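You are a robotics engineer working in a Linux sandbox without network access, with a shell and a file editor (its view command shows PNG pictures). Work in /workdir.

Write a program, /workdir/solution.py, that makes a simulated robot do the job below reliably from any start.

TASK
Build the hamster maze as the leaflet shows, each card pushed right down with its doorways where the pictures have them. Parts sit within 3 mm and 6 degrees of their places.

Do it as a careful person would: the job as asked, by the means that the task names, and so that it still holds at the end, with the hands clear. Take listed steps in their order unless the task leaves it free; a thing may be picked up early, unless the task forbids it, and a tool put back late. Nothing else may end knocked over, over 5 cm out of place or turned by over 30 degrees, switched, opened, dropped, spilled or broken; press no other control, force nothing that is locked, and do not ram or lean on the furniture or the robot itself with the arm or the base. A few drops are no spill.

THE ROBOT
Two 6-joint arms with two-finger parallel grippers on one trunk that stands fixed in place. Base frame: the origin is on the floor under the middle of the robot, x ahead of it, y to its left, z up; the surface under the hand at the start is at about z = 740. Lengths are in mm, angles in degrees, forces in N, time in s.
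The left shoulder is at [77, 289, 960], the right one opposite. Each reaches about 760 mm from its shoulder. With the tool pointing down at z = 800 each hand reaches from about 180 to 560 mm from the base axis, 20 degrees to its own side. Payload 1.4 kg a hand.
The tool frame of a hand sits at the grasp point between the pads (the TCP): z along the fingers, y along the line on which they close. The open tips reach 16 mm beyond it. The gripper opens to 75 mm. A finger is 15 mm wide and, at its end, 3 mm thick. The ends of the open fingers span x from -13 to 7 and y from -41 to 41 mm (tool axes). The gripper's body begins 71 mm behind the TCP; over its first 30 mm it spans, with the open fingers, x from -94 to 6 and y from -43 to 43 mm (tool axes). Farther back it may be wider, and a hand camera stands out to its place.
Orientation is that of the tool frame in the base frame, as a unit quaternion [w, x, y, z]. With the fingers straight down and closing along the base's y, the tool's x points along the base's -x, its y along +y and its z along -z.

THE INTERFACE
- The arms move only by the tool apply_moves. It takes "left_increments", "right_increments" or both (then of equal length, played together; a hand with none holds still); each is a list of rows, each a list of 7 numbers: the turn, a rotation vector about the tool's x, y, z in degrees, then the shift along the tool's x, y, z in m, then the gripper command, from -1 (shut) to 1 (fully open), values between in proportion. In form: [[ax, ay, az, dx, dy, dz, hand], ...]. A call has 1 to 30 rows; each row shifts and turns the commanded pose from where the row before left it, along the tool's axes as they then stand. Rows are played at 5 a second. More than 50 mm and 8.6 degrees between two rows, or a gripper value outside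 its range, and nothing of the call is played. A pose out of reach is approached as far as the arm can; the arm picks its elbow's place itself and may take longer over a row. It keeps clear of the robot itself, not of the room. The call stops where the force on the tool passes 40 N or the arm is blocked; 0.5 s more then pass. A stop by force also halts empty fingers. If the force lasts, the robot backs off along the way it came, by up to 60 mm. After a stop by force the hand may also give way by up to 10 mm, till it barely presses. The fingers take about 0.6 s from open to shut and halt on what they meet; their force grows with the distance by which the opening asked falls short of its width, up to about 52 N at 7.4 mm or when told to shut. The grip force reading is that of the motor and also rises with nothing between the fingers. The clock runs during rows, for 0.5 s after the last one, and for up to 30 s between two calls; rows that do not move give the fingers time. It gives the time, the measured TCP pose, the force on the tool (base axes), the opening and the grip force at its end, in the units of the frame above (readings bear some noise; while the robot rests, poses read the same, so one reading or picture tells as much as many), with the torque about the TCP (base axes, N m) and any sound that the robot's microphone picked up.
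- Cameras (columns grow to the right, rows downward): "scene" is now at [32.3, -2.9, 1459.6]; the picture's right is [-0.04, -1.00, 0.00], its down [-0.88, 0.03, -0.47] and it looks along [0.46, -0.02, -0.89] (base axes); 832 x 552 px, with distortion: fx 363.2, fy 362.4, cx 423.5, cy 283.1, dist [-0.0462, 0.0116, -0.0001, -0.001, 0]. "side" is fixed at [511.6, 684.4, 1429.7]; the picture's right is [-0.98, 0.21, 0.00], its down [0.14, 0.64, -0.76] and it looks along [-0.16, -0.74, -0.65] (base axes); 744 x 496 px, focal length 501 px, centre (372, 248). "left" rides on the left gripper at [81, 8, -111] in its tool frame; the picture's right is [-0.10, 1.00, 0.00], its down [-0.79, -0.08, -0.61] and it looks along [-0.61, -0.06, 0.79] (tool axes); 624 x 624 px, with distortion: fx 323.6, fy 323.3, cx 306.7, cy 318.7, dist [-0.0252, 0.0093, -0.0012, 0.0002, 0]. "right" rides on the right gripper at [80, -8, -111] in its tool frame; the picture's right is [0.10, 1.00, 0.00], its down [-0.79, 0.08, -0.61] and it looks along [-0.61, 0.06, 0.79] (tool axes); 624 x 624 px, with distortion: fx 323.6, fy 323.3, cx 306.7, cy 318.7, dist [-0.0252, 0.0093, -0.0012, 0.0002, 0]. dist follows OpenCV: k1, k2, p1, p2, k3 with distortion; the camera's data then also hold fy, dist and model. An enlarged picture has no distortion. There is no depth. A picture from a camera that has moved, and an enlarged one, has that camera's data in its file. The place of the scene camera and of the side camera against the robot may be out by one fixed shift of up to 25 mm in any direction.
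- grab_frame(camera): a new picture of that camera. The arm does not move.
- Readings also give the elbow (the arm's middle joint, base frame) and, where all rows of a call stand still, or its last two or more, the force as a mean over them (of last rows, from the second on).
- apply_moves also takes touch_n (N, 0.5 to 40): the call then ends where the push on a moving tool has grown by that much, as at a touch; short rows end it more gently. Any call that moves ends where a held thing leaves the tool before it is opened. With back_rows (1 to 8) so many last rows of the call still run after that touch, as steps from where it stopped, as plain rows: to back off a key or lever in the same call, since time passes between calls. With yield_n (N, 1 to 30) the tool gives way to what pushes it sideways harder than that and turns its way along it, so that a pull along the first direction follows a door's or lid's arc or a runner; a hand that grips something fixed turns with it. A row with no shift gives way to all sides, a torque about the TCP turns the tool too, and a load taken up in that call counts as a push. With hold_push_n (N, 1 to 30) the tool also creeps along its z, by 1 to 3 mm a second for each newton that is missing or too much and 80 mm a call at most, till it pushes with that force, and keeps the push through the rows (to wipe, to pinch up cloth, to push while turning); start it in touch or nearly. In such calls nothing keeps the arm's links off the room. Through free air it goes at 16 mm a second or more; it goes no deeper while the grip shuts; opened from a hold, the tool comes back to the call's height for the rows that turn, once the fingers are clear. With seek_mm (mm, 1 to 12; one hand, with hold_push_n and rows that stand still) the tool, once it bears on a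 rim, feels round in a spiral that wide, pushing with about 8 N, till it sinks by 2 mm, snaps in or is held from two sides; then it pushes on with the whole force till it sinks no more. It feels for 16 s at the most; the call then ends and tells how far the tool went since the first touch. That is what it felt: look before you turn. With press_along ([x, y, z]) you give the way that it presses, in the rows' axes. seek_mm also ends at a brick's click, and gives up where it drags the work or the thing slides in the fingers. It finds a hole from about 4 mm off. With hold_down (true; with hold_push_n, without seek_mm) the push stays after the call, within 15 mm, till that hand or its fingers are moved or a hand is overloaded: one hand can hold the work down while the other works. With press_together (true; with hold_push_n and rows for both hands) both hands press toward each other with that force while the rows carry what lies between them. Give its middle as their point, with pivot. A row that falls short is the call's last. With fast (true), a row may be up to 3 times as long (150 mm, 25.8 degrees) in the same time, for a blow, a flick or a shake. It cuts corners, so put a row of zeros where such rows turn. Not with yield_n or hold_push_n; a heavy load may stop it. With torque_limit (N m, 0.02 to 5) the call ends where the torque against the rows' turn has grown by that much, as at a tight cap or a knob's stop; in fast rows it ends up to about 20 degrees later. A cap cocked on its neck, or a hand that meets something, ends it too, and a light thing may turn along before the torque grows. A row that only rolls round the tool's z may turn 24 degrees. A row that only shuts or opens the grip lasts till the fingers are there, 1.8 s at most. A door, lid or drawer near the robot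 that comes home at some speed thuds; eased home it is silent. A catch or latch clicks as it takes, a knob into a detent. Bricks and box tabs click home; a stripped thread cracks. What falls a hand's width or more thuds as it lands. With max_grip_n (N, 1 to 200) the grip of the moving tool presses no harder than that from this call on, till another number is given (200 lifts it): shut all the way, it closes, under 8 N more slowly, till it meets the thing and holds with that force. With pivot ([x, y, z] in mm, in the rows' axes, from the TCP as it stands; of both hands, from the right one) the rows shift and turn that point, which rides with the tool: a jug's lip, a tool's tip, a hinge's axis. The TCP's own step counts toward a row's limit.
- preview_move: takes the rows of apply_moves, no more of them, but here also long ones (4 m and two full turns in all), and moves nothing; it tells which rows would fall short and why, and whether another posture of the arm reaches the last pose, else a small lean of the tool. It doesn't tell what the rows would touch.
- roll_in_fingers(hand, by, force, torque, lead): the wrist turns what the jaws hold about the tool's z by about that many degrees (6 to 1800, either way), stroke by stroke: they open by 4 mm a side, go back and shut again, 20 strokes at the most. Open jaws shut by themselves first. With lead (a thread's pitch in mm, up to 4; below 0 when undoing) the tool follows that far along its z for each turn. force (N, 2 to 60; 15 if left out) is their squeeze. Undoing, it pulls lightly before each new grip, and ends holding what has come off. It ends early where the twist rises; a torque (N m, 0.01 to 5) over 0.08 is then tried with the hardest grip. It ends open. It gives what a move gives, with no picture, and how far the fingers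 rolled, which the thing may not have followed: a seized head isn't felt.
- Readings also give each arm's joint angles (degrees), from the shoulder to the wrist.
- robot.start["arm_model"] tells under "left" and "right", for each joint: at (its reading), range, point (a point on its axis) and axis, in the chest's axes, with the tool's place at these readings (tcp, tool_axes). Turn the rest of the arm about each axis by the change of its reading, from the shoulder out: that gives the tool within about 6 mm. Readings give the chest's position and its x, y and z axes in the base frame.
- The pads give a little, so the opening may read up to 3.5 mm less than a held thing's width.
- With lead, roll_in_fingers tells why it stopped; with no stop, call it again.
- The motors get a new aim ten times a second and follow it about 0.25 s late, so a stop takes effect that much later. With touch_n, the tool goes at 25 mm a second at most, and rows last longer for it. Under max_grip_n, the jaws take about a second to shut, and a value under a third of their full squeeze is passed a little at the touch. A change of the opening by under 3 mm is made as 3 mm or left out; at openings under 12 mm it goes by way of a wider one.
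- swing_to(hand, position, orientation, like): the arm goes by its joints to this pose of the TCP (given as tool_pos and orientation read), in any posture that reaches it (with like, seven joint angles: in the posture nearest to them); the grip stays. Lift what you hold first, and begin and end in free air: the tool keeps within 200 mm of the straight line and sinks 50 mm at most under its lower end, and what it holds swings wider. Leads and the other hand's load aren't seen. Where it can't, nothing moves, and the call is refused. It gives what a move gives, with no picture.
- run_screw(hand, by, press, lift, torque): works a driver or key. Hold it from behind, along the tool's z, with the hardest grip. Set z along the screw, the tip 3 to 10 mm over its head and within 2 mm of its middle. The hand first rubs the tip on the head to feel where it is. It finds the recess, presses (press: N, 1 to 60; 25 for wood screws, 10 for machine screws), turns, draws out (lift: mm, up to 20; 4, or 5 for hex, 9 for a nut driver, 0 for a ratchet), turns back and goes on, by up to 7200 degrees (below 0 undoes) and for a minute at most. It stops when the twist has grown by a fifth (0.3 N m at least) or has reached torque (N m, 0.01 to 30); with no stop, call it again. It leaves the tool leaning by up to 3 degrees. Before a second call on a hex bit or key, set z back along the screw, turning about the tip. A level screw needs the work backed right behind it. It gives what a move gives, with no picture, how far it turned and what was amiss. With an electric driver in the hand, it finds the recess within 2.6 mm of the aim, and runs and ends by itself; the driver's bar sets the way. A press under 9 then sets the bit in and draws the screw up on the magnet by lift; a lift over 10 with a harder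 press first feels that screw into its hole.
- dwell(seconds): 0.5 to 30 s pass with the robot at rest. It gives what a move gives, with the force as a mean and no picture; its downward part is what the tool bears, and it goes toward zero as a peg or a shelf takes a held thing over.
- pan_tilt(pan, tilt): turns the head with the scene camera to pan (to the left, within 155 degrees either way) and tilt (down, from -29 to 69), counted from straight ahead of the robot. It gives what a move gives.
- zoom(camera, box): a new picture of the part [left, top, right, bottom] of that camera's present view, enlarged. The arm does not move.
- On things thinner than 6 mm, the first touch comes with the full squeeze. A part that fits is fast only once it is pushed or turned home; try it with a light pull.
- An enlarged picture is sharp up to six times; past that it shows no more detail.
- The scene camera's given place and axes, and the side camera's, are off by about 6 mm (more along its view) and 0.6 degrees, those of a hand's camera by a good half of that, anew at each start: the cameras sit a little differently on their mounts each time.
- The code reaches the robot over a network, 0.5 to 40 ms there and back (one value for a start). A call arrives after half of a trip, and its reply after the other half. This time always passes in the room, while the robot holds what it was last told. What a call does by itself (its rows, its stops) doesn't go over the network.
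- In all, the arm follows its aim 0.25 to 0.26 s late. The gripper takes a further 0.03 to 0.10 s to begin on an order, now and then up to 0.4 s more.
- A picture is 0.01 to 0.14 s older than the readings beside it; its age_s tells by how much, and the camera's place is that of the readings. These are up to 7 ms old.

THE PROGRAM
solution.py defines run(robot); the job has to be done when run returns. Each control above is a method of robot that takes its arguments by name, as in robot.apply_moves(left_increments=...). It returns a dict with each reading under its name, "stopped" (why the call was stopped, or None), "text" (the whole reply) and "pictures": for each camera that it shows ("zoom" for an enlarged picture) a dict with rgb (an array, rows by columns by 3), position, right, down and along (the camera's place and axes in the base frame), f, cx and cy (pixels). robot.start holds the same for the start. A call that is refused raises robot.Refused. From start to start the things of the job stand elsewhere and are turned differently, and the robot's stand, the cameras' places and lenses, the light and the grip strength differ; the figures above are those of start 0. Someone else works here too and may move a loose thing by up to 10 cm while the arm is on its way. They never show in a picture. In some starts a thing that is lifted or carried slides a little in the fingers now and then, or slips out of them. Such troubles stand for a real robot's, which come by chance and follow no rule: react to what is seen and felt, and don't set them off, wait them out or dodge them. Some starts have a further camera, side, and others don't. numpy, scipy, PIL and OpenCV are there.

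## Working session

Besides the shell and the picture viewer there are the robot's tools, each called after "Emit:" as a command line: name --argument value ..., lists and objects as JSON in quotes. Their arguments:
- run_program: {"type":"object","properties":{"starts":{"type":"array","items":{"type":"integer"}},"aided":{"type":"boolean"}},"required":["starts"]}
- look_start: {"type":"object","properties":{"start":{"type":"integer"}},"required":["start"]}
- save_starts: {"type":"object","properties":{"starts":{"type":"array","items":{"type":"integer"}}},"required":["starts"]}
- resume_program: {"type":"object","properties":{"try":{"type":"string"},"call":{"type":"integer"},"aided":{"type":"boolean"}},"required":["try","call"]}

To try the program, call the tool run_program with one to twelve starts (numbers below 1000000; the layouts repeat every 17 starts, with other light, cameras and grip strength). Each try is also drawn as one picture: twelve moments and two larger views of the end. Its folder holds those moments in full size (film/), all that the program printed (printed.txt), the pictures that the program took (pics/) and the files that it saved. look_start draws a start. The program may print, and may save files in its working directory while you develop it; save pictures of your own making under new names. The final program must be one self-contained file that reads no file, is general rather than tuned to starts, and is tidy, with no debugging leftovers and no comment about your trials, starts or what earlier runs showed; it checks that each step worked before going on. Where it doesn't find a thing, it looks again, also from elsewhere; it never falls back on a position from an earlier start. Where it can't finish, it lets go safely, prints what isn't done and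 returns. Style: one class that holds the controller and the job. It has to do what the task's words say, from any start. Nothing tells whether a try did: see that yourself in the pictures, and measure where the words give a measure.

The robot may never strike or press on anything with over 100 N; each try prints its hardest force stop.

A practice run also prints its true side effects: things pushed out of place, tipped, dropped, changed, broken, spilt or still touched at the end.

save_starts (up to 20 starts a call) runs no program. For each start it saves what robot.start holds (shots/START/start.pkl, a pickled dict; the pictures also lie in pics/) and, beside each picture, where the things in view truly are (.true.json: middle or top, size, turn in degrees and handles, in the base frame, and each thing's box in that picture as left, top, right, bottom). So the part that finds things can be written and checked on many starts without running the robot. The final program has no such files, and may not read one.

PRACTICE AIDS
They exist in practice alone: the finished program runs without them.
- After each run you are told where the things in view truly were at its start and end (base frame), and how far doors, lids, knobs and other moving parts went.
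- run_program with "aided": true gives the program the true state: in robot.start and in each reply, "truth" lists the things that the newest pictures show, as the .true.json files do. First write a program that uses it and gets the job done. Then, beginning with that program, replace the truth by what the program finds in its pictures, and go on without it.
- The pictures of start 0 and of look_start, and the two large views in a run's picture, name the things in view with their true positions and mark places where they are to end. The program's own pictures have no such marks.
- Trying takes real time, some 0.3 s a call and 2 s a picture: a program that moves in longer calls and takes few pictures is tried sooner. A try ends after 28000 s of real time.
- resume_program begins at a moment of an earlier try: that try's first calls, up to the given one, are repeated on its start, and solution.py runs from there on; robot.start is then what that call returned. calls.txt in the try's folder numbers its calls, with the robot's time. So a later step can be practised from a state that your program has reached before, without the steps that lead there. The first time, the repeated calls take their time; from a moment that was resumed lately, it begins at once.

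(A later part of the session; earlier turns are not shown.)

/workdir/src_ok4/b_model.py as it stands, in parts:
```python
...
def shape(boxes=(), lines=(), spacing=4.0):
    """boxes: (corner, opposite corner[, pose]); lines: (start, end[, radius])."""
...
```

Emit:
run_program --starts '[400,401,402,403,404,405,406,407,408,409,410,411]'

```text
start 400: the program ran to its end; ended at 1781 s after 1032 calls; force stops 0; side effects: none; picture: runs/053_start400/film.png
truly, at the start (base frame, mm): striped hurdle middle [461.0, 237.0, 766.0], turned 175.0 degrees; striped hurdle middle [646.0, 127.0, 766.0], turned 180.0 degrees; purple treat cup middle [495.0, 374.0, 751.0], turned 180.0 degrees; blue maze card middle [538.0, 150.0, 785.0], turned 0.0 degrees; yellow maze card middle [538.0, 212.0, 785.0], turned 0.0 degrees; pink maze card middle [558.0, -272.0, 785.0], turned 0.0 degrees; white maze card middle [558.0, -324.0, 785.0], turned 0.0 degrees; orange maze card middle [558.0, -220.0, 785.0], turned 0.0 degrees; green start gate middle [598.0, -385.0, 795.0], turned -90.0 degrees; red goal gate middle [523.0, -385.0, 795.0], turned -90.0 degrees; black maze flag middle [623.0, 287.0, 814.0], turned -90.0 degrees
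truly, at the end (base frame, mm): striped hurdle middle [523.0, -133.0, 772.0], turned -90.0 degrees; striped hurdle middle [523.0, 54.0, 772.0], turned 89.0 degrees; purple treat cup middle [584.0, -134.0, 774.0], turned 65.0 degrees; blue maze card middle [492.0, -40.0, 791.0], turned -90.0 degrees; yellow maze card middle [554.0, -40.0, 791.0], turned -90.0 degrees; pink maze card middle [523.0, 22.0, 791.0], turned 0.0 degrees; white maze card middle [523.0, -40.0, 791.0], turned 0.0 degrees; orange maze card middle [524.0, -102.0, 791.0], turned 0.0 degrees; green start gate middle [424.0, 53.0, 801.0], turned -90.0 degrees; red goal gate middle [622.0, -133.0, 801.0], turned -90.0 degrees; black maze flag middle [628.0, -89.0, 820.0], turned -89.0 degrees
Trying anew, as the purple cup has turned too far in the fingers
Trying anew, as the right hurdle is not where it was
The maze is built.

start 401: the program ran to its end; ended at 1486 s after 891 calls; force stops 0; side effects: none; picture: runs/053_start401/film.png
truly, at the start (base frame, mm): striped hurdle middle [491.0, 527.0, 749.0], turned -158.0 degrees; striped hurdle middle [226.0, 480.0, 766.0], turned 140.0 degrees; purple treat cup middle [208.0, 423.0, 751.0], turned 103.0 degrees; blue maze card middle [388.0, 300.0, 785.0], turned 0.0 degrees; yellow maze card middle [388.0, 362.0, 785.0], turned 0.0 degrees; pink maze card middle [408.0, -122.0, 785.0], turned 0.0 degrees; white maze card middle [408.0, -174.0, 785.0], turned 0.0 degrees; orange maze card middle [408.0, -70.0, 785.0], turned 0.0 degrees; green start gate middle [448.0, -235.0, 795.0], turned -90.0 degrees; red goal gate middle [373.0, -235.0, 795.0], turned -90.0 degrees; black maze flag middle [473.0, 436.0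, 814.0], turned -90.0 degrees; maze base middle [373.0, 110.0, 788.0], turned -90.0 degrees; hamster maze kit board middle [373.0, 110.0, 758.0], turned -90.0 degrees
truly, at the end (base frame, mm): striped hurdle middle [373.0, 203.0, 772.0], turned -90.0 degrees; striped hurdle middle [373.0, 18.0, 772.0], turned 89.0 degrees; purple treat cup middle [435.0, 16.0, 774.0], turned -28.0 degrees; blue maze card middle [343.0, 110.0, 791.0], turned -90.0 degrees; yellow maze card middle [405.0, 110.0, 791.0], turned -90.0 degrees; pink maze card middle [374.0, 172.0, 791.0], turned 0.0 degrees; white maze card middle [374.0, 111.0, 791.0], turned 0.0 degrees; orange maze card middle [374.0, 48.0, 791.0], turned 0.0 degrees; green start gate middle [275.0, 203.0, 801.0], turned -90.0 degrees; red goal gate middle [472.0, 17.0, 801.0], turned -90.0 degrees; black maze flag middle [478.0, 61.0, 820.0], turned -92.0 degrees
The maze is built.

start 402: the program ran to its end; ended at 1337 s after 855 calls; force stops 0; side effects: none; picture: runs/053_start402/film.png
truly, at the start (base frame, mm): striped hurdle middle [390.0, 333.0, 766.0], turned 47.0 degrees; striped hurdle middle [338.0, 326.0, 766.0], turned 121.0 degrees; purple treat cup middle [298.0, 57.0, 755.0], turned 86.0 degrees; blue maze card middle [488.0, 150.0, 785.0], turned 0.0 degrees; yellow maze card middle [488.0, 212.0, 785.0], turned 0.0 degrees; pink maze card middle [508.0, -272.0, 785.0], turned 0.0 degrees; white maze card middle [508.0, -324.0, 785.0], turned 0.0 degrees; orange maze card middle [508.0, -220.0, 785.0], turned 0.0 degrees; green start gate middle [548.0, -385.0, 795.0], turned -90.0 degrees; red goal gate middle [473.0, -385.0, 795.0], turned -90.0 degrees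; black maze flag middle [573.0, 287.0, 814.0], turned -90.0 degrees
truly, at the end (base frame, mm): striped hurdle middle [473.0, 53.0, 772.0], turned -90.0 degrees; striped hurdle middle [473.0, -133.0, 772.0], turned 90.0 degrees; purple treat cup middle [534.0, -132.0, 774.0], turned -88.0 degrees; blue maze card middle [441.0, -40.0, 791.0], turned -90.0 degrees; yellow maze card middle [503.0, -40.0, 791.0], turned -90.0 degrees; pink maze card middle [473.0, 22.0, 791.0], turned 0.0 degrees; white maze card middle [473.0, -39.0, 791.0], turned 0.0 degrees; orange maze card middle [473.0, -101.0, 791.0], turned 0.0 degrees; green start gate middle [374.0, 53.0, 801.0], turned -90.0 degrees; red goal gate middle [571.0, -132.0, 801.0], turned -90.0 degrees; black maze flag middle [578.0, -89.0, 820.0], turned -90.0 degrees
The maze is built.

start 403: the program ran to its end; ended at 1479 s after 980 calls; force stops 0; side effects: none; picture: runs/053_start403/film.png
truly, at the start (base frame, mm): striped hurdle middle [225.0, 449.0, 766.0], turned 103.0 degrees; striped hurdle middle [377.0, 564.0, 746.0], turned 9.0 degrees; purple treat cup middle [236.0, 567.0, 755.0], turned 2.0 degrees; blue maze card middle [388.0, 350.0, 785.0], turned 0.0 degrees; yellow maze card middle [388.0, 412.0, 785.0], turned 0.0 degrees; pink maze card middle [408.0, -72.0, 785.0], turned 0.0 degrees; white maze card middle [408.0, -124.0, 785.0], turned 0.0 degrees; orange maze card middle [408.0, -20.0, 785.0], turned 0.0 degrees; green start gate middle [448.0, -185.0, 795.0], turned -90.0 degrees; red goal gate middle [373.0, -185.0, 795.0], turned -90.0 degrees; black maze flag middle [473.0, 487.0, 814.0], turned -90.0 degrees; maze base middle [373.0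, 160.0, 788.0], turned -90.0 degrees; hamster maze kit board middle [373.0, 160.0, 758.0], turned -90.0 degrees
truly, at the end (base frame, mm): striped hurdle middle [373.0, 252.0, 772.0], turned -90.0 degrees; striped hurdle middle [373.0, 67.0, 772.0], turned 90.0 degrees; purple treat cup middle [435.0, 67.0, 774.0], turned -9.0 degrees; blue maze card middle [343.0, 160.0, 791.0], turned -90.0 degrees; yellow maze card middle [405.0, 160.0, 791.0], turned -90.0 degrees; pink maze card middle [373.0, 222.0, 791.0], turned 0.0 degrees; white maze card middle [373.0, 160.0, 791.0], turned 0.0 degrees; orange maze card middle [374.0, 98.0, 791.0], turned 0.0 degrees; green start gate middle [275.0, 252.0, 801.0], turned -90.0 degrees; red goal gate middle [472.0, 66.0, 801.0], turned -90.0 degrees; black maze flag middle [478.0, 111.0, 820.0], turned -91.0 degrees
The maze is built.

start 404: the program ran to its end; ended at 1105 s after 745 calls; force stops 0; side effects: none; picture: runs/053_start404/film.png
truly, at the start (base frame, mm): striped hurdle middle [275.0, 299.0, 766.0], turned -56.0 degrees; striped hurdle middle [369.0, 470.0, 749.0], turned -35.0 degrees; purple treat cup middle [406.0, 421.0, 768.0], turned -103.0 degrees; blue maze card middle [438.0, 250.0, 785.0], turned 0.0 degrees; yellow maze card middle [438.0, 312.0, 785.0], turned 0.0 degrees; pink maze card middle [458.0, -172.0, 785.0], turned 0.0 degrees; white maze card middle [458.0, -224.0, 785.0], turned 0.0 degrees; orange maze card middle [458.0, -120.0, 785.0], turned 0.0 degrees; green start gate middle [498.0, -285.0, 795.0], turned -90.0 degrees; red goal gate middle [423.0, -285.0, 795.0], turned -90.0 degrees; black maze flag middle [523.0, 386.0, 814.0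], turned -90.0 degrees; maze base middle [423.0, 60.0, 788.0], turned -90.0 degrees; hamster maze kit board middle [423.0, 60.0, 758.0], turned -90.0 degrees
truly, at the end (base frame, mm): striped hurdle middle [422.0, 153.0, 772.0], turned -90.0 degrees; striped hurdle middle [422.0, -32.0, 772.0], turned -91.0 degrees; purple treat cup middle [486.0, -34.0, 774.0], turned -104.0 degrees; blue maze card middle [392.0, 60.0, 791.0], turned -90.0 degrees; yellow maze card middle [454.0, 60.0, 791.0], turned -90.0 degrees; pink maze card middle [423.0, 122.0, 791.0], turned 0.0 degrees; white maze card middle [423.0, 60.0, 791.0], turned 0.0 degrees; orange maze card middle [423.0, -2.0, 791.0], turned 0.0 degrees; green start gate middle [325.0, 153.0, 801.0], turned -90.0 degrees; red goal gate middle [522.0, -33.0, 801.0], turned -90.0 degrees; black maze flag middle [528.0, 11.0, 820.0], turned -89.0 degrees; mini soy flask middle [801.0, 265.0, 1435.0], turned -90.0 degrees
The maze is built.

start 405: the program ran to its end; ended at 1255 s after 804 calls; force stops 0; side effects: none; picture: runs/053_start405/film.png
truly, at the start (base frame, mm): striped hurdle middle [358.0, 427.0, 766.0], turned -61.0 degrees; striped hurdle middle [289.0, 284.0, 766.0], turned -112.0 degrees; purple treat cup middle [482.0, 519.0, 751.0], turned -179.0 degrees; blue maze card middle [438.0, 300.0, 785.0], turned 0.0 degrees; yellow maze card middle [438.0, 362.0, 785.0], turned 0.0 degrees; pink maze card middle [458.0, -122.0, 785.0], turned 0.0 degrees; white maze card middle [458.0, -174.0, 785.0], turned 0.0 degrees; orange maze card middle [458.0, -70.0, 785.0], turned 0.0 degrees; green start gate middle [498.0, -235.0, 795.0], turned -90.0 degrees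; red goal gate middle [423.0, -235.0, 795.0], turned -90.0 degrees; black maze flag middle [523.0, 437.0, 814.0], turned -90.0 degrees; maze base middle [423.0, 110.0, 788.0], turned -90.0 degrees; hamster maze kit board middle [423.0, 110.0, 758.0], turned -90.0 degrees
truly, at the end (base frame, mm): striped hurdle middle [424.0, 16.0, 772.0], turned -90.0 degrees; striped hurdle middle [423.0, 202.0, 772.0], turned -90.0 degrees; purple treat cup middle [484.0, 16.0, 774.0], turned -166.0 degrees; blue maze card middle [393.0, 110.0, 791.0], turned -90.0 degrees; yellow maze card middle [455.0, 110.0, 791.0], turned -90.0 degrees; pink maze card middle [423.0, 172.0, 791.0], turned 0.0 degrees; white maze card middle [424.0, 110.0, 791.0], turned 0.0 degrees; orange maze card middle [424.0, 48.0, 791.0], turned 0.0 degrees; green start gate middle [325.0, 203.0, 801.0], turned -90.0 degrees; red goal gate middle [522.0, 16.0, 801.0], turned -90.0 degrees; black maze flag middle [529.0, 60.0, 820.0], turned -90.0 degrees
The maze is built.

start 406: the program ran to its end; ended at 1200 s after 755 calls; force stops 0; side effects: none; picture: runs/053_start406/film.png
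truly, at the start (base frame, mm): striped hurdle middle [491.0, 527.0, 766.0], turned -106.0 degrees; striped hurdle middle [345.0, 540.0, 766.0], turned -5.0 degrees; purple treat cup middle [346.0, 470.0, 768.0], turned -33.0 degrees; blue maze card middle [438.0, 350.0, 785.0], turned 0.0 degrees; yellow maze card middle [438.0, 412.0, 785.0], turned 0.0 degrees; pink maze card middle [458.0, -72.0, 785.0], turned 0.0 degrees; white maze card middle [458.0, -124.0, 785.0], turned 0.0 degrees; orange maze card middle [458.0, -20.0, 785.0], turned 0.0 degrees; green start gate middle [498.0, -185.0, 795.0], turned -90.0 degrees; red goal gate middle [423.0, -185.0, 795.0], turned -90.0 degrees; black maze flag middle [523.0, 487.0, 814.0], turned -90.0 degrees; maze base middle [423.0, 160.0, 788.0], turned -90.0 degrees; hamster maze kit board middle [423.0, 160.0, 758.0], turned -90.0 degrees
truly, at the end (base frame, mm): striped hurdle middle [424.0, 253.0, 772.0], turned 90.0 degrees; striped hurdle middle [423.0, 68.0, 772.0], turned -89.0 degrees; purple treat cup middle [486.0, 67.0, 774.0], turned -35.0 degrees; blue maze card middle [392.0, 160.0, 791.0], turned -90.0 degrees; yellow maze card middle [454.0, 160.0, 791.0], turned -90.0 degrees; pink maze card middle [423.0, 222.0, 791.0], turned 0.0 degrees; white maze card middle [423.0, 160.0, 791.0], turned 0.0 degrees; orange maze card middle [424.0, 98.0, 791.0], turned 0.0 degrees; green start gate middle [325.0, 254.0, 801.0], turned -90.0 degrees; red goal gate middle [521.0, 67.0, 801.0], turned -90.0 degrees; black maze flag middle [527.0, 110.0, 820.0], turned -91.0 degrees; mini soy flask middle [801.0, 365.0, 1435.0], turned -90.0 degrees; maze base middle [423.0, 160.0, 788.0], turned -90.0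 degrees
The maze is built.

start 407: the program ran to its end; ended at 1139 s after 810 calls; force stops 0; side effects: none; picture: runs/053_start407/film.png
truly, at the start (base frame, mm): striped hurdle middle [413.0, 516.0, 766.0], turned 137.0 degrees; striped hurdle middle [471.0, 317.0, 766.0], turned -171.0 degrees; purple treat cup middle [270.0, 570.0, 751.0], turned -45.0 degrees; blue maze card middle [438.0, 350.0, 785.0], turned 0.0 degrees; yellow maze card middle [438.0, 412.0, 785.0], turned 0.0 degrees; pink maze card middle [458.0, -72.0, 785.0], turned 0.0 degrees; white maze card middle [458.0, -124.0, 785.0], turned 0.0 degrees; orange maze card middle [458.0, -20.0, 785.0], turned 0.0 degrees; green start gate middle [498.0, -185.0, 795.0], turned -90.0 degrees; red goal gate middle [423.0, -185.0, 795.0], turned -90.0 degrees; black maze flag middle [523.0, 487.0, 814.0], turned -90.0 degrees; maze base middle [423.0, 160.0, 788.0], turned -90.0 degrees; hamster maze kit board middle [423.0, 160.0, 758.0], turned -90.0 degrees
truly, at the end (base frame, mm): striped hurdle middle [423.0, 67.0, 772.0], turned 90.0 degrees; striped hurdle middle [423.0, 253.0, 772.0], turned 90.0 degrees; purple treat cup middle [486.0, 67.0, 774.0], turned 135.0 degrees; blue maze card middle [392.0, 160.0, 791.0], turned -90.0 degrees; yellow maze card middle [454.0, 160.0, 791.0], turned -90.0 degrees; pink maze card middle [423.0, 222.0, 791.0], turned 0.0 degrees; white maze card middle [423.0, 160.0, 791.0], turned 0.0 degrees; orange maze card middle [422.0, 98.0, 791.0], turned 0.0 degrees; green start gate middle [325.0, 254.0, 801.0], turned -90.0 degrees; red goal gate middle [522.0, 67.0, 801.0], turned -90.0 degrees; black maze flag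 middle [528.0, 111.0, 820.0], turned -89.0 degrees; mini soy flask middle [801.0, 365.0, 1435.0], turned -90.0 degrees
The maze is built.

start 408: the program ran to its end; ended at 1500 s after 925 calls; force stops 0; side effects: none; picture: runs/053_start408/film.png
truly, at the start (base frame, mm): striped hurdle middle [537.0, 96.0, 746.0], turned 92.0 degrees; striped hurdle middle [277.0, 370.0, 749.0], turned 44.0 degrees; purple treat cup middle [517.0, 13.0, 768.0], turned -5.0 degrees; blue maze card middle [388.0, 150.0, 785.0], turned 0.0 degrees; yellow maze card middle [388.0, 212.0, 785.0], turned 0.0 degrees; pink maze card middle [408.0, -272.0, 785.0], turned 0.0 degrees; white maze card middle [408.0, -324.0, 785.0], turned 0.0 degrees; orange maze card middle [408.0, -220.0, 785.0], turned 0.0 degrees; green start gate middle [448.0, -385.0, 795.0], turned -90.0 degrees; red goal gate middle [373.0, -385.0, 795.0], turned -90.0 degrees; black maze flag middle [473.0, 287.0, 814.0], turned -90.0 degrees; maze base middle [373.0, -40.0, 788.0], turned -90.0 degrees; hamster maze kit board middle [373.0, -40.0, 758.0], turned -90.0 degrees; hamster maze leaflet middle [672.0, 28.0, 873.0], turned -86.0 degrees
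truly, at the end (base frame, mm): striped hurdle middle [373.0, 54.0, 772.0], turned -91.0 degrees; striped hurdle middle [373.0, -133.0, 772.0], turned 90.0 degrees; purple treat cup middle [436.0, -134.0, 774.0], turned -152.0 degrees; blue maze card middle [342.0, -40.0, 791.0], turned -90.0 degrees; yellow maze card middle [404.0, -40.0, 791.0], turned -90.0 degrees; pink maze card middle [373.0, 22.0, 791.0], turned 0.0 degrees; white maze card middle [373.0, -40.0, 791.0], turned 0.0 degrees; orange maze card middle [373.0, -102.0, 791.0], turned 0.0 degrees; green start gate middle [275.0, 53.0, 801.0], turned -90.0 degrees; red goal gate middle [471.0, -133.0, 801.0], turned -90.0 degrees; black maze flag middle [479.0, -89.0, 821.0], turned -87.0 degrees
The maze is built.

start 409: the program ran to its end; ended at 1229 s after 813 calls; force stops 0; side effects: none; picture: runs/053_start409/film.png
truly, at the start (base frame, mm): striped hurdle middle [361.0, 447.0, 766.0], turned -127.0 degrees; striped hurdle middle [499.0, 442.0, 766.0], turned 37.0 degrees; purple treat cup middle [424.0, 406.0, 768.0], turned 125.0 degrees; blue maze card middle [388.0, 250.0, 785.0], turned 0.0 degrees; yellow maze card middle [388.0, 312.0, 785.0], turned 0.0 degrees; pink maze card middle [408.0, -172.0, 785.0], turned 0.0 degrees; white maze card middle [408.0, -224.0, 785.0], turned 0.0 degrees; orange maze card middle [408.0, -120.0, 785.0], turned 0.0 degrees; green start gate middle [448.0, -285.0, 795.0], turned -90.0 degrees; red goal gate middle [373.0, -285.0, 795.0], turned -90.0 degrees; black maze flag middle [473.0, 386.0, 814.0], turned -90.0 degrees; maze base middle [373.0, 60.0, 788.0], turned -90.0 degrees; hamster maze kit board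 middle [373.0, 60.0, 758.0], turned -90.0 degrees
truly, at the end (base frame, mm): striped hurdle middle [373.0, -33.0, 772.0], turned 90.0 degrees; striped hurdle middle [373.0, 153.0, 772.0], turned -90.0 degrees; purple treat cup middle [434.0, -33.0, 774.0], turned 119.0 degrees; blue maze card middle [342.0, 60.0, 791.0], turned -90.0 degrees; yellow maze card middle [404.0, 60.0, 791.0], turned -90.0 degrees; pink maze card middle [373.0, 122.0, 791.0], turned 0.0 degrees; white maze card middle [373.0, 60.0, 791.0], turned 0.0 degrees; orange maze card middle [373.0, -2.0, 791.0], turned 0.0 degrees; green start gate middle [275.0, 153.0, 801.0], turned -90.0 degrees; red goal gate middle [471.0, -33.0, 801.0], turned -90.0 degrees; black maze flag middle [478.0, 10.0, 820.0], turned -90.0 degrees
Trying anew, as there is no free way for the left hand
The maze is built.

start 410: the program ran to its end; ended at 1491 s after 886 calls; force stops 0; side effects: none; picture: runs/053_start410/film.png
truly, at the start (base frame, mm): striped hurdle middle [315.0, 241.0, 762.0], turned 17.0 degrees; striped hurdle middle [541.0, 393.0, 766.0], turned -129.0 degrees; purple treat cup middle [481.0, 395.0, 768.0], turned 69.0 degrees; blue maze card middle [488.0, 200.0, 785.0], turned 0.0 degrees; yellow maze card middle [488.0, 262.0, 785.0], turned 0.0 degrees; pink maze card middle [508.0, -222.0, 785.0], turned 0.0 degrees; white maze card middle [508.0, -274.0, 785.0], turned 0.0 degrees; orange maze card middle [508.0, -170.0, 785.0], turned 0.0 degrees; green start gate middle [548.0, -335.0, 795.0], turned -90.0 degrees; red goal gate middle [473.0, -335.0, 795.0], turned -90.0 degrees; black maze flag middle [573.0, 337.0, 814.0], turned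 -90.0 degrees
truly, at the end (base frame, mm): striped hurdle middle [472.0, -83.0, 772.0], turned -90.0 degrees; striped hurdle middle [473.0, 103.0, 772.0], turned 90.0 degrees; purple treat cup middle [535.0, -84.0, 774.0], turned 50.0 degrees; blue maze card middle [442.0, 10.0, 791.0], turned -90.0 degrees; yellow maze card middle [504.0, 10.0, 791.0], turned -90.0 degrees; pink maze card middle [473.0, 72.0, 791.0], turned 0.0 degrees; white maze card middle [473.0, 11.0, 791.0], turned 0.0 degrees; orange maze card middle [473.0, -52.0, 791.0], turned 0.0 degrees; green start gate middle [374.0, 103.0, 801.0], turned -90.0 degrees; red goal gate middle [571.0, -83.0, 801.0], turned -90.0 degrees; black maze flag middle [577.0, -39.0, 820.0], turned -90.0 degrees
The maze is built.

start 411: the program ran to its end; ended at 1802 s after 1243 calls; force stops 0; side effects: none; picture: runs/053_start411/film.png
truly, at the start (base frame, mm): striped hurdle middle [283.0, 306.0, 766.0], turned -61.0 degrees; striped hurdle middle [413.0, 229.0, 766.0], turned -27.0 degrees; purple treat cup middle [374.0, 418.0, 751.0], turned 50.0 degrees; blue maze card middle [438.0, 200.0, 785.0], turned 0.0 degrees; yellow maze card middle [438.0, 262.0, 785.0], turned 0.0 degrees; pink maze card middle [458.0, -222.0, 785.0], turned 0.0 degrees; white maze card middle [458.0, -274.0, 785.0], turned 0.0 degrees; orange maze card middle [458.0, -170.0, 785.0], turned 0.0 degrees; green start gate middle [498.0, -335.0, 795.0], turned -90.0 degrees; red goal gate middle [423.0, -335.0, 795.0], turned -90.0 degrees; black maze flag middle [523.0, 337.0, 814.0], turned -90.0 degrees
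truly, at the end (base frame, mm): striped hurdle middle [425.0, 102.0, 772.0], turned 90.0 degrees; striped hurdle middle [424.0, -84.0, 772.0], turned -90.0 degrees; purple treat cup middle [484.0, -85.0, 774.0], turned -177.0 degrees; blue maze card middle [392.0, 10.0, 791.0], turned -90.0 degrees; yellow maze card middle [454.0, 9.0, 791.0], turned -90.0 degrees; pink maze card middle [424.0, 72.0, 791.0], turned 0.0 degrees; white maze card middle [424.0, 10.0, 791.0], turned 0.0 degrees; orange maze card middle [423.0, -53.0, 791.0], turned 0.0 degrees; green start gate middle [325.0, 103.0, 801.0], turned -90.0 degrees; red goal gate middle [522.0, -83.0, 801.0], turned -90.0 degrees; black maze flag middle [529.0, -40.0, 820.0], turned -89.0 degrees
Trying anew, as the pink card has not gone into its seat
The maze is built.
```

View /workdir/runs/053_start411/film.png

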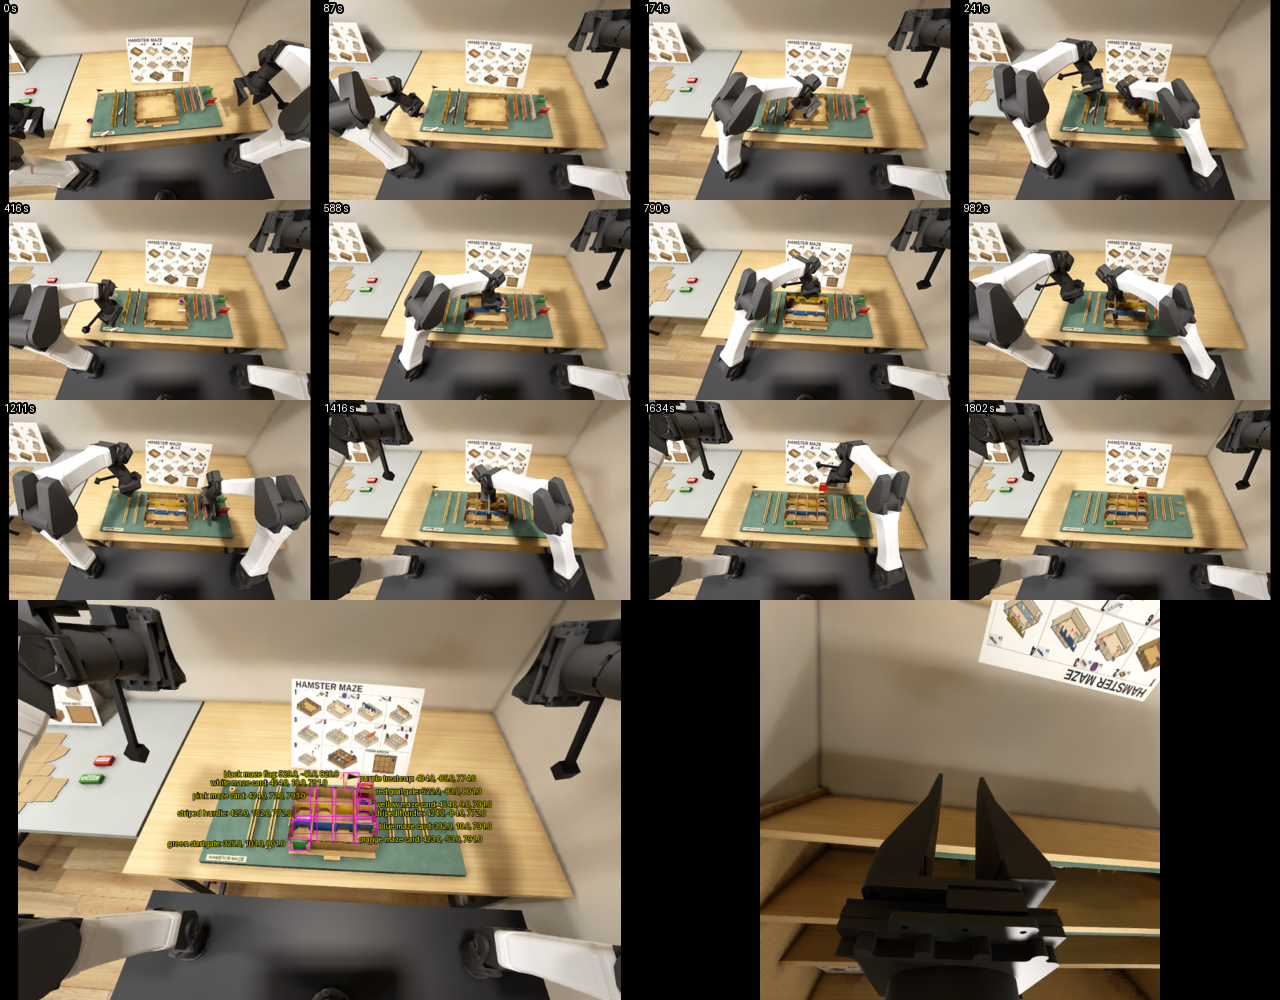

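```bash
cd /workdir; ls runs/053_start411/pics | grep -c png; ls runs/053_start411/pics | head -5; ls runs/053_start411/film; cat mont.py | head -30; awk '{print $1,$2,$4}' runs/053_start411/calls.txt | grep -n pan_tilt | tr '\n' ';' | cut -c1-900
```

```text
249
000_left.json
000_left.png
000_right.json
000_right.png
000_scene.json
00_0s.png
01_87s.png
02_174s.png
03_241s.png
04_416s.png
05_588s.png
06_790s.png
07_982s.png
08_1211s.png
09_1416s.png
10_1634s.png
11_1802s.png
import pickle,cv2,numpy as np
ims=[]
for s in range(17):
    d=pickle.load(open(f'shots/{s}/start.pkl','rb'))
    im=d['pictures']['scene']['rgb'][:,:,::-1].copy()
    cv2.putText(im,str(s),(10,40),0,1.2,(0,0,255),2)
    ims.append(im)
    print(s,list(d['pictures']),d['head pan, tilt'],d['chest position'],d['pictures']['scene']['position'],d['pictures']['scene']['f'],d['pictures']['scene']['rgb'].shape,d['pictures']['left']['rgb'].shape,d['pictures']['left']['f'],d['left_tool_pos'],d['right_tool_pos'])
for k in range(3):
    part=ims[k*6:k*6+6]
    while len(part)<6: part.append(np.zeros_like(ims[0]))
    part=[cv2.resize(p,(832,552)) for p in part]
    cv2.imwrite(f'/tmp/m{k}.png',np.vstack([np.hstack(part[i:i+2]) for i in (0,2,4)]))
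9:9 14.7 pan_tilt;18:18 31.1 pan_tilt;167:167 351.2 pan_tilt;230:230 464.6 pan_tilt;271:271 529.0 pan_tilt;300:300 556.1 pan_tilt;348:348 601.8 pan_tilt;384:384 646.0 pan_tilt;425:425 696.0 pan_tilt;465:465 769.7 pan_tilt;483:483 789.4 pan_tilt;527:527 839.3 pan_tilt;1057:1057 1535.9 pan_tilt;1092:1092 1578.9 pan_tilt;1127:1127 1633.4 pan_tilt;1163:1163 1680.0 pan_tilt;1197:1197 1732.5 pan_tilt;1235:1235 1782.8 pan_tilt;
```

```bash
cd /workdir/runs/053_start411; python3 - <<'E'
import glob,json,re
calls=[l.split() for l in open('calls.txt')]
pc=[c for c in calls if c[3] in('grab_frame','zoom')]
fs=sorted(glob.glob('pics/*.png'))
print(len(pc),len(fs))
fs=[f for f in fs if not f.startswith('pics/000')]
for c,f in zip(pc,fs):
    if 840<float(c[1])<1330: print(c[0],c[1],f[5:-4],end=' | ')
E
```

```text
245 249
529 840.4 281_left | 530 840.6 282_zoom | 537 848.3 286_left | 542 854.5 289_left | 579 905.8 292_left | 585 926.6 295_left | 592 932.8 298_left | 595 938.2 301_left | 599 941.6 304_scene | 602 945.0 305_zoom | 606 954.6 308_left | 609 963.4 315_left | 610 963.6 330_left | 615 969.0 333_scene | 620 974.5 334_zoom | 623 978.5 341_left | 632 989.0 354_left | 633 991.7 361_left | 634 991.9 379_left | 639 996.6 382_scene | 646 1004.5 383_zoom | 653 1012.8 390_left | 654 1015.8 397_left | 655 1016.9 404_left | 662 1023.4 416_left | 669 1031.9 419_scene | 670 1035.2 420_zoom | 671 1036.4 427_left | 678 1042.8 432_left | 681 1047.2 458_left | 688 1055.7 461_scene | 689 1058.2 462_zoom | 690 1059.3 471_left | 695 1063.9 475_left | 708 1077.3 480_left | 713 1083.4 486_left | 720 1092.7 492_left | 721 1095.4 495_left | 722 1096.7 499_left | 727 1101.4 502_scene | 730 1106.0 503_zoom | 739 1116.5 508_left | 740 1119.3 517_left | 741 1120.7 520_scene | 750 1129.2 521_zoom | 761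 1140.5 532_left | 766 1146.5 543_left | 781 1162.0 546_left | 782 1164.3 562_left | 783 1165.5 565_scene | 791 1183.3 566_zoom | 794 1189.8 573_left | 795 1192.6 578_left | 800 1198.0 616_left | 809 1205.3 622_right | 828 1234.6 630_right | 831 1237.4 633_right | 840 1245.7 637_right | 846 1250.8 640_right | 849 1253.9 644_right | 853 1264.4 647_left | 856 1271.3 648_zoom | 857 1271.5 653_right | 860 1274.8 658_right | 867 1280.4 661_right | 880 1291.2 671_right | 
```

```bash
cd /workdir/runs/053_start411; ls pics/*.png | sed 's/pics.//; s/.png//' | sort -n | awk -F_ '$1>=560' | tr '\n' ' '; echo; cat pics/648_zoom.json | head -30 | tr -d '\n ' | cut -c1-500
```

```text
562_left 565_scene 566_zoom 573_left 578_left 616_left 622_right 630_right 633_right 637_right 640_right 644_right 647_left 648_zoom 653_right 658_right 661_right 671_right 672_left 673_zoom 678_right 685_right 692_right 693_left 694_zoom 701_right 708_right 709_left 711_zoom 718_right 721_right 728_right 729_left 730_zoom 735_right 748_right 753_right 761_right 762_left 763_zoom 768_right 771_right 780_right 781_left 782_zoom 791_right 802_right 807_right 823_right 824_left 825_zoom 833_right 836_left 837_zoom 842_right 851_right 871_right 874_right 883_right 889_right 892_right 896_right 899_left 900_zoom 903_right 911_right 924_right 954_right 958_right 964_right 967_right 973_right 976_right 979_right 982_left 983_zoom 986_right 993_right 1024_right 1028_right 1031_right 1034_right 1036_right 1039_right 1042_right 1045_left 1046_zoom 1049_right 1078_right 1082_right 1089_right 1092_right 1096_right 1099_right 1103_right 1106_scene 1107_zoom 1112_right 1141_scene 1142_zoom 1146_left 1153_right 1160_right 1163_right 1167_right 1170_right 1173_right 1176_scene 1177_zoom 1180_right 1183_right 1212_scene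 1213_zoom 1216_right 1223_left 1228_left 1231_left 1237_left 1240_left 1243_left 1246_scene 1247_zoom 1252_left 1259_left 1284_scene 1285_zoom 1288_right 
{"position":[360.9,388.5,1040.4],"right":[0.9942,0.1059,-0.0202],"down":[0.0845,-0.6487,0.7563],"along":[0.0669,-0.7536,-0.654],"f":813.6,"cx":241.0,"cy":125.4,"age_s":0.05}
```

```bash
cd /workdir/runs/053_start411; python3 - <<'E'
import cv2,numpy as np
names='648_zoom 673_zoom 694_zoom 711_zoom 730_zoom 763_zoom 782_zoom 825_zoom 900_zoom'.split()
ims=[]
for n in names:
    im=cv2.imread(f'pics/{n}.png');im=cv2.resize(im,(560,round(560*im.shape[0]/im.shape[1])),interpolation=cv2.INTER_CUBIC)
    cv2.putText(im,n,(5,20),0,.6,(0,0,255),2);ims.append(im)
cv2.imwrite('/tmp/m.png',np.vstack([np.hstack(ims[i:i+3]) for i in(0,3,6)]))
E
```

```text
(no output)
```

View /tmp/m.png

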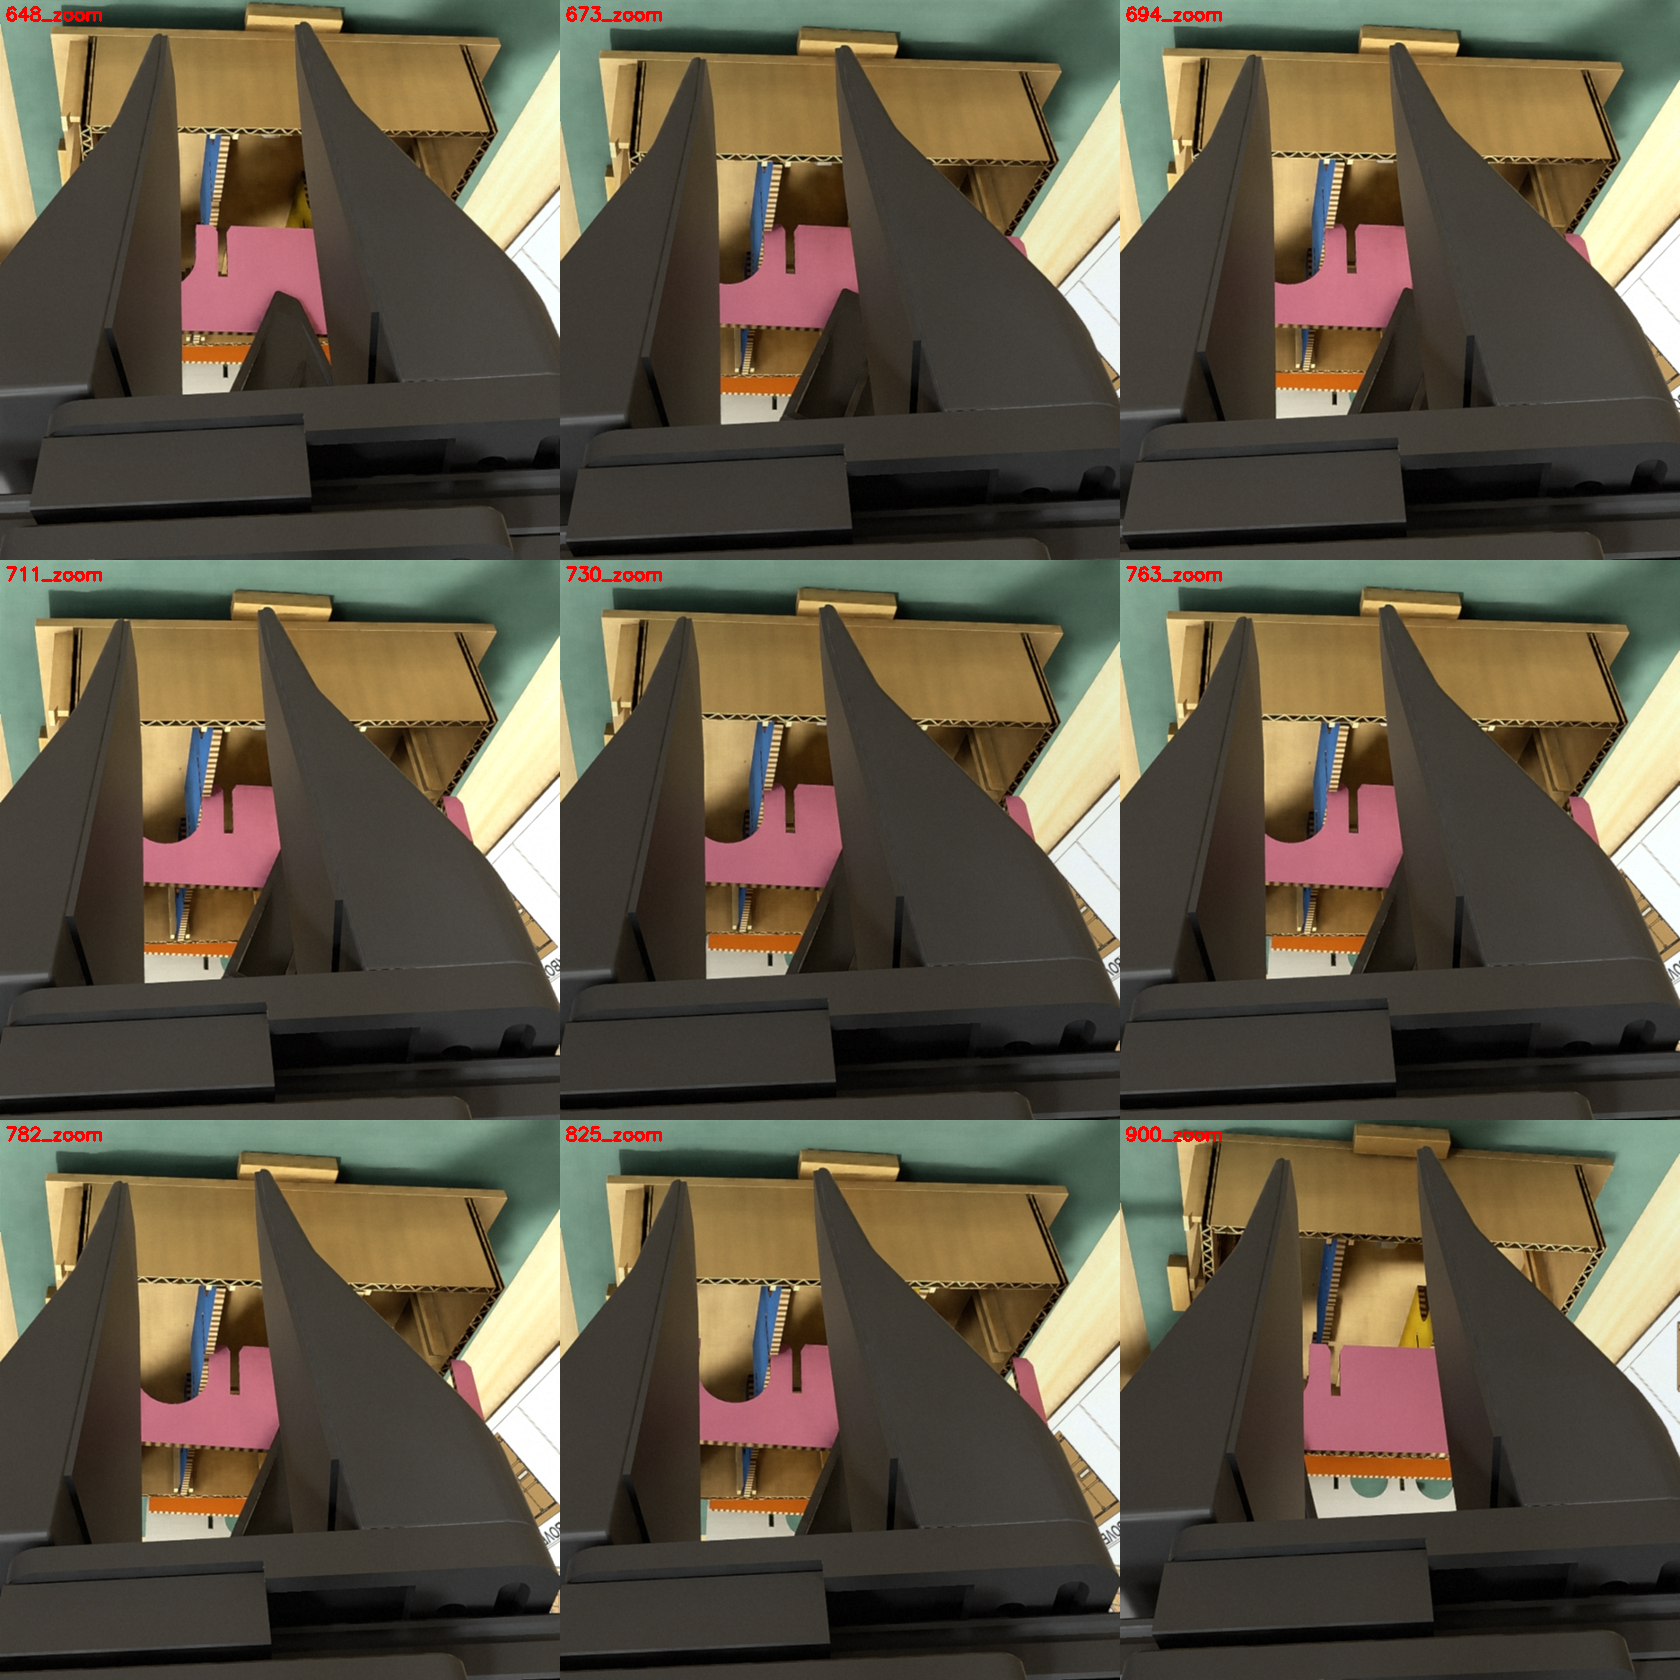

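```bash
cd /workdir/runs; python3 - <<'E'
import cv2,numpy as np,glob,json
ims=[]
for s in range(400,412):
    d=f'053_start{s}'
    fs=sorted(glob.glob(d+'/pics/*.png'),key=lambda f:int(f.split('/')[-1].split('_')[0]))
    got=[]
    for a,b in zip(fs,fs[1:]):
        if b.endswith('zoom.png') and a.endswith('left.png'):
            j=json.load(open(b[:-3]+'json'))
            if j['along'][1]<-0.6 and j['position'][2]>1020: got.append(b)
    b=got[-3] if len(got)>2 else got[-1]
    im=cv2.resize(cv2.imread(b),(400,400));cv2.putText(im,f'{s} '+b.split('/')[-1],(5,20),0,.6,(0,0,255),2);ims.append(im)
cv2.imwrite('/tmp/m.png',np.vstack([np.hstack(ims[i:i+4]) for i in(0,4,8)]))
E
```

```text
Traceback (most recent call last):
  File "<stdin>", line 11, in <module>
IndexError: list index out of range
```

View /tmp/m.png

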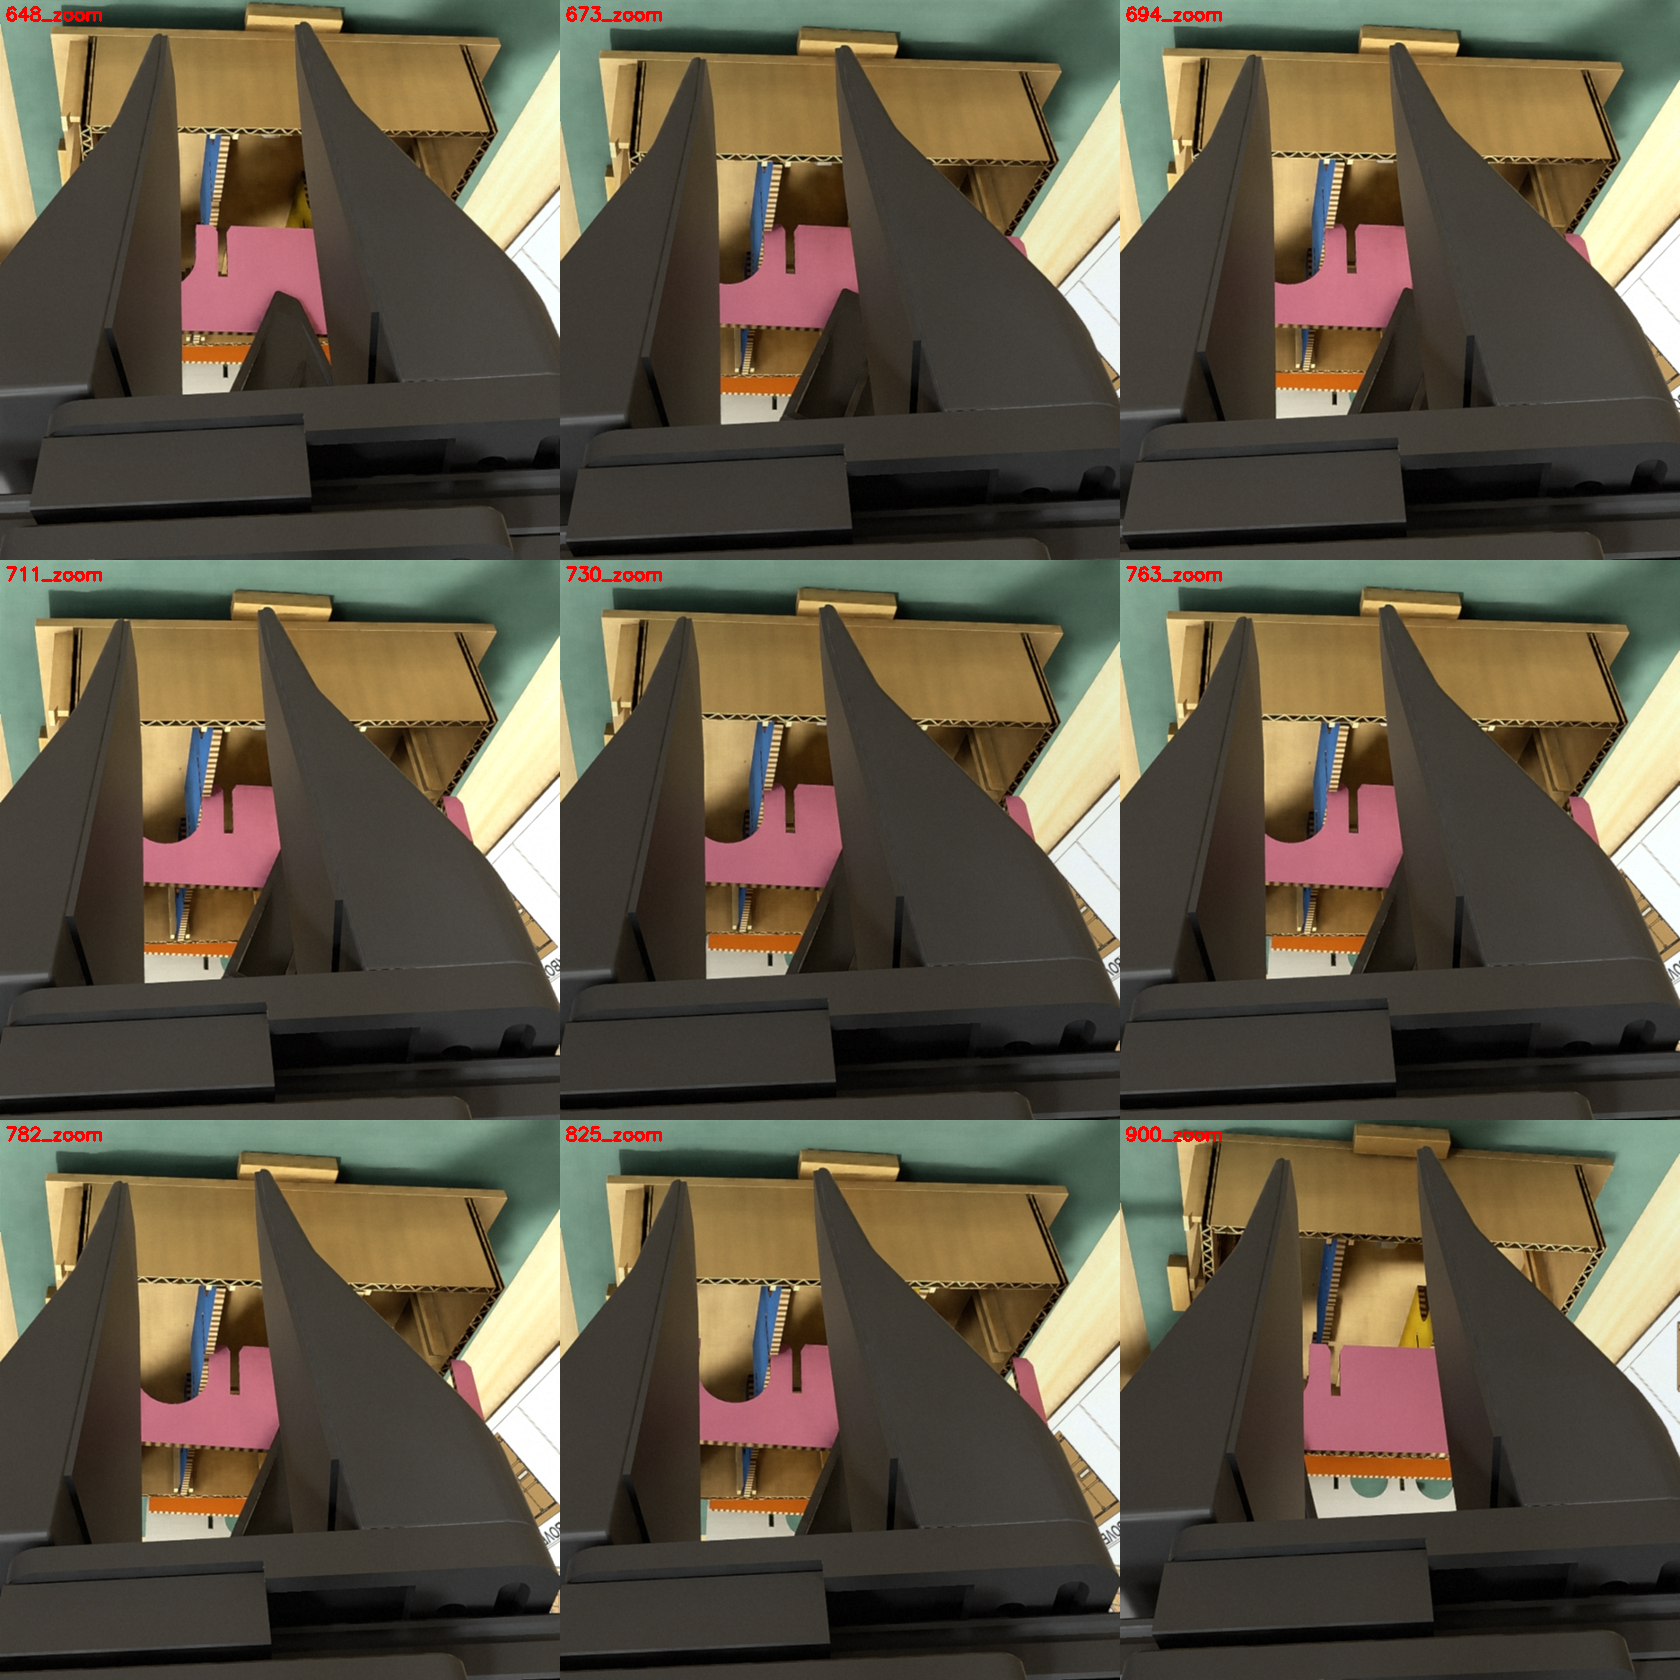

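```bash
cd /workdir/runs; cat > /tmp/sv.py <<'E'
import cv2,numpy as np,glob,json,sys
ims=[]
for d in sys.argv[1:]:
    fs=sorted(glob.glob(d+'/pics/*.png'),key=lambda f:int(f.split('/')[-1].split('_')[0]))
    got=[]
    for a,b in zip(fs,fs[1:]):
        if b.endswith('zoom.png') and a.endswith('left.png'):
            j=json.load(open(b[:-3]+'json'))
            if j['along'][1]<-0.5 and j['position'][2]>1000: got.append(b)
    if not got: print('none',d);continue
    b=got[-min(3,len(got))]
    im=cv2.resize(cv2.imread(b),(330,330));cv2.putText(im,d[-3:]+' '+b.split('/')[-1],(5,20),0,.6,(0,0,255),2);ims.append(im)
ims+=[ims[0]*0]*(-len(ims)%4)
cv2.imwrite('/tmp/m2.png',np.vstack([np.hstack(ims[i:i+4]) for i in range(0,len(ims),4)]))
E
python3 /tmp/sv.py 053_start4*
```

```text
none 053_start403
none 053_start406
none 053_start407
```

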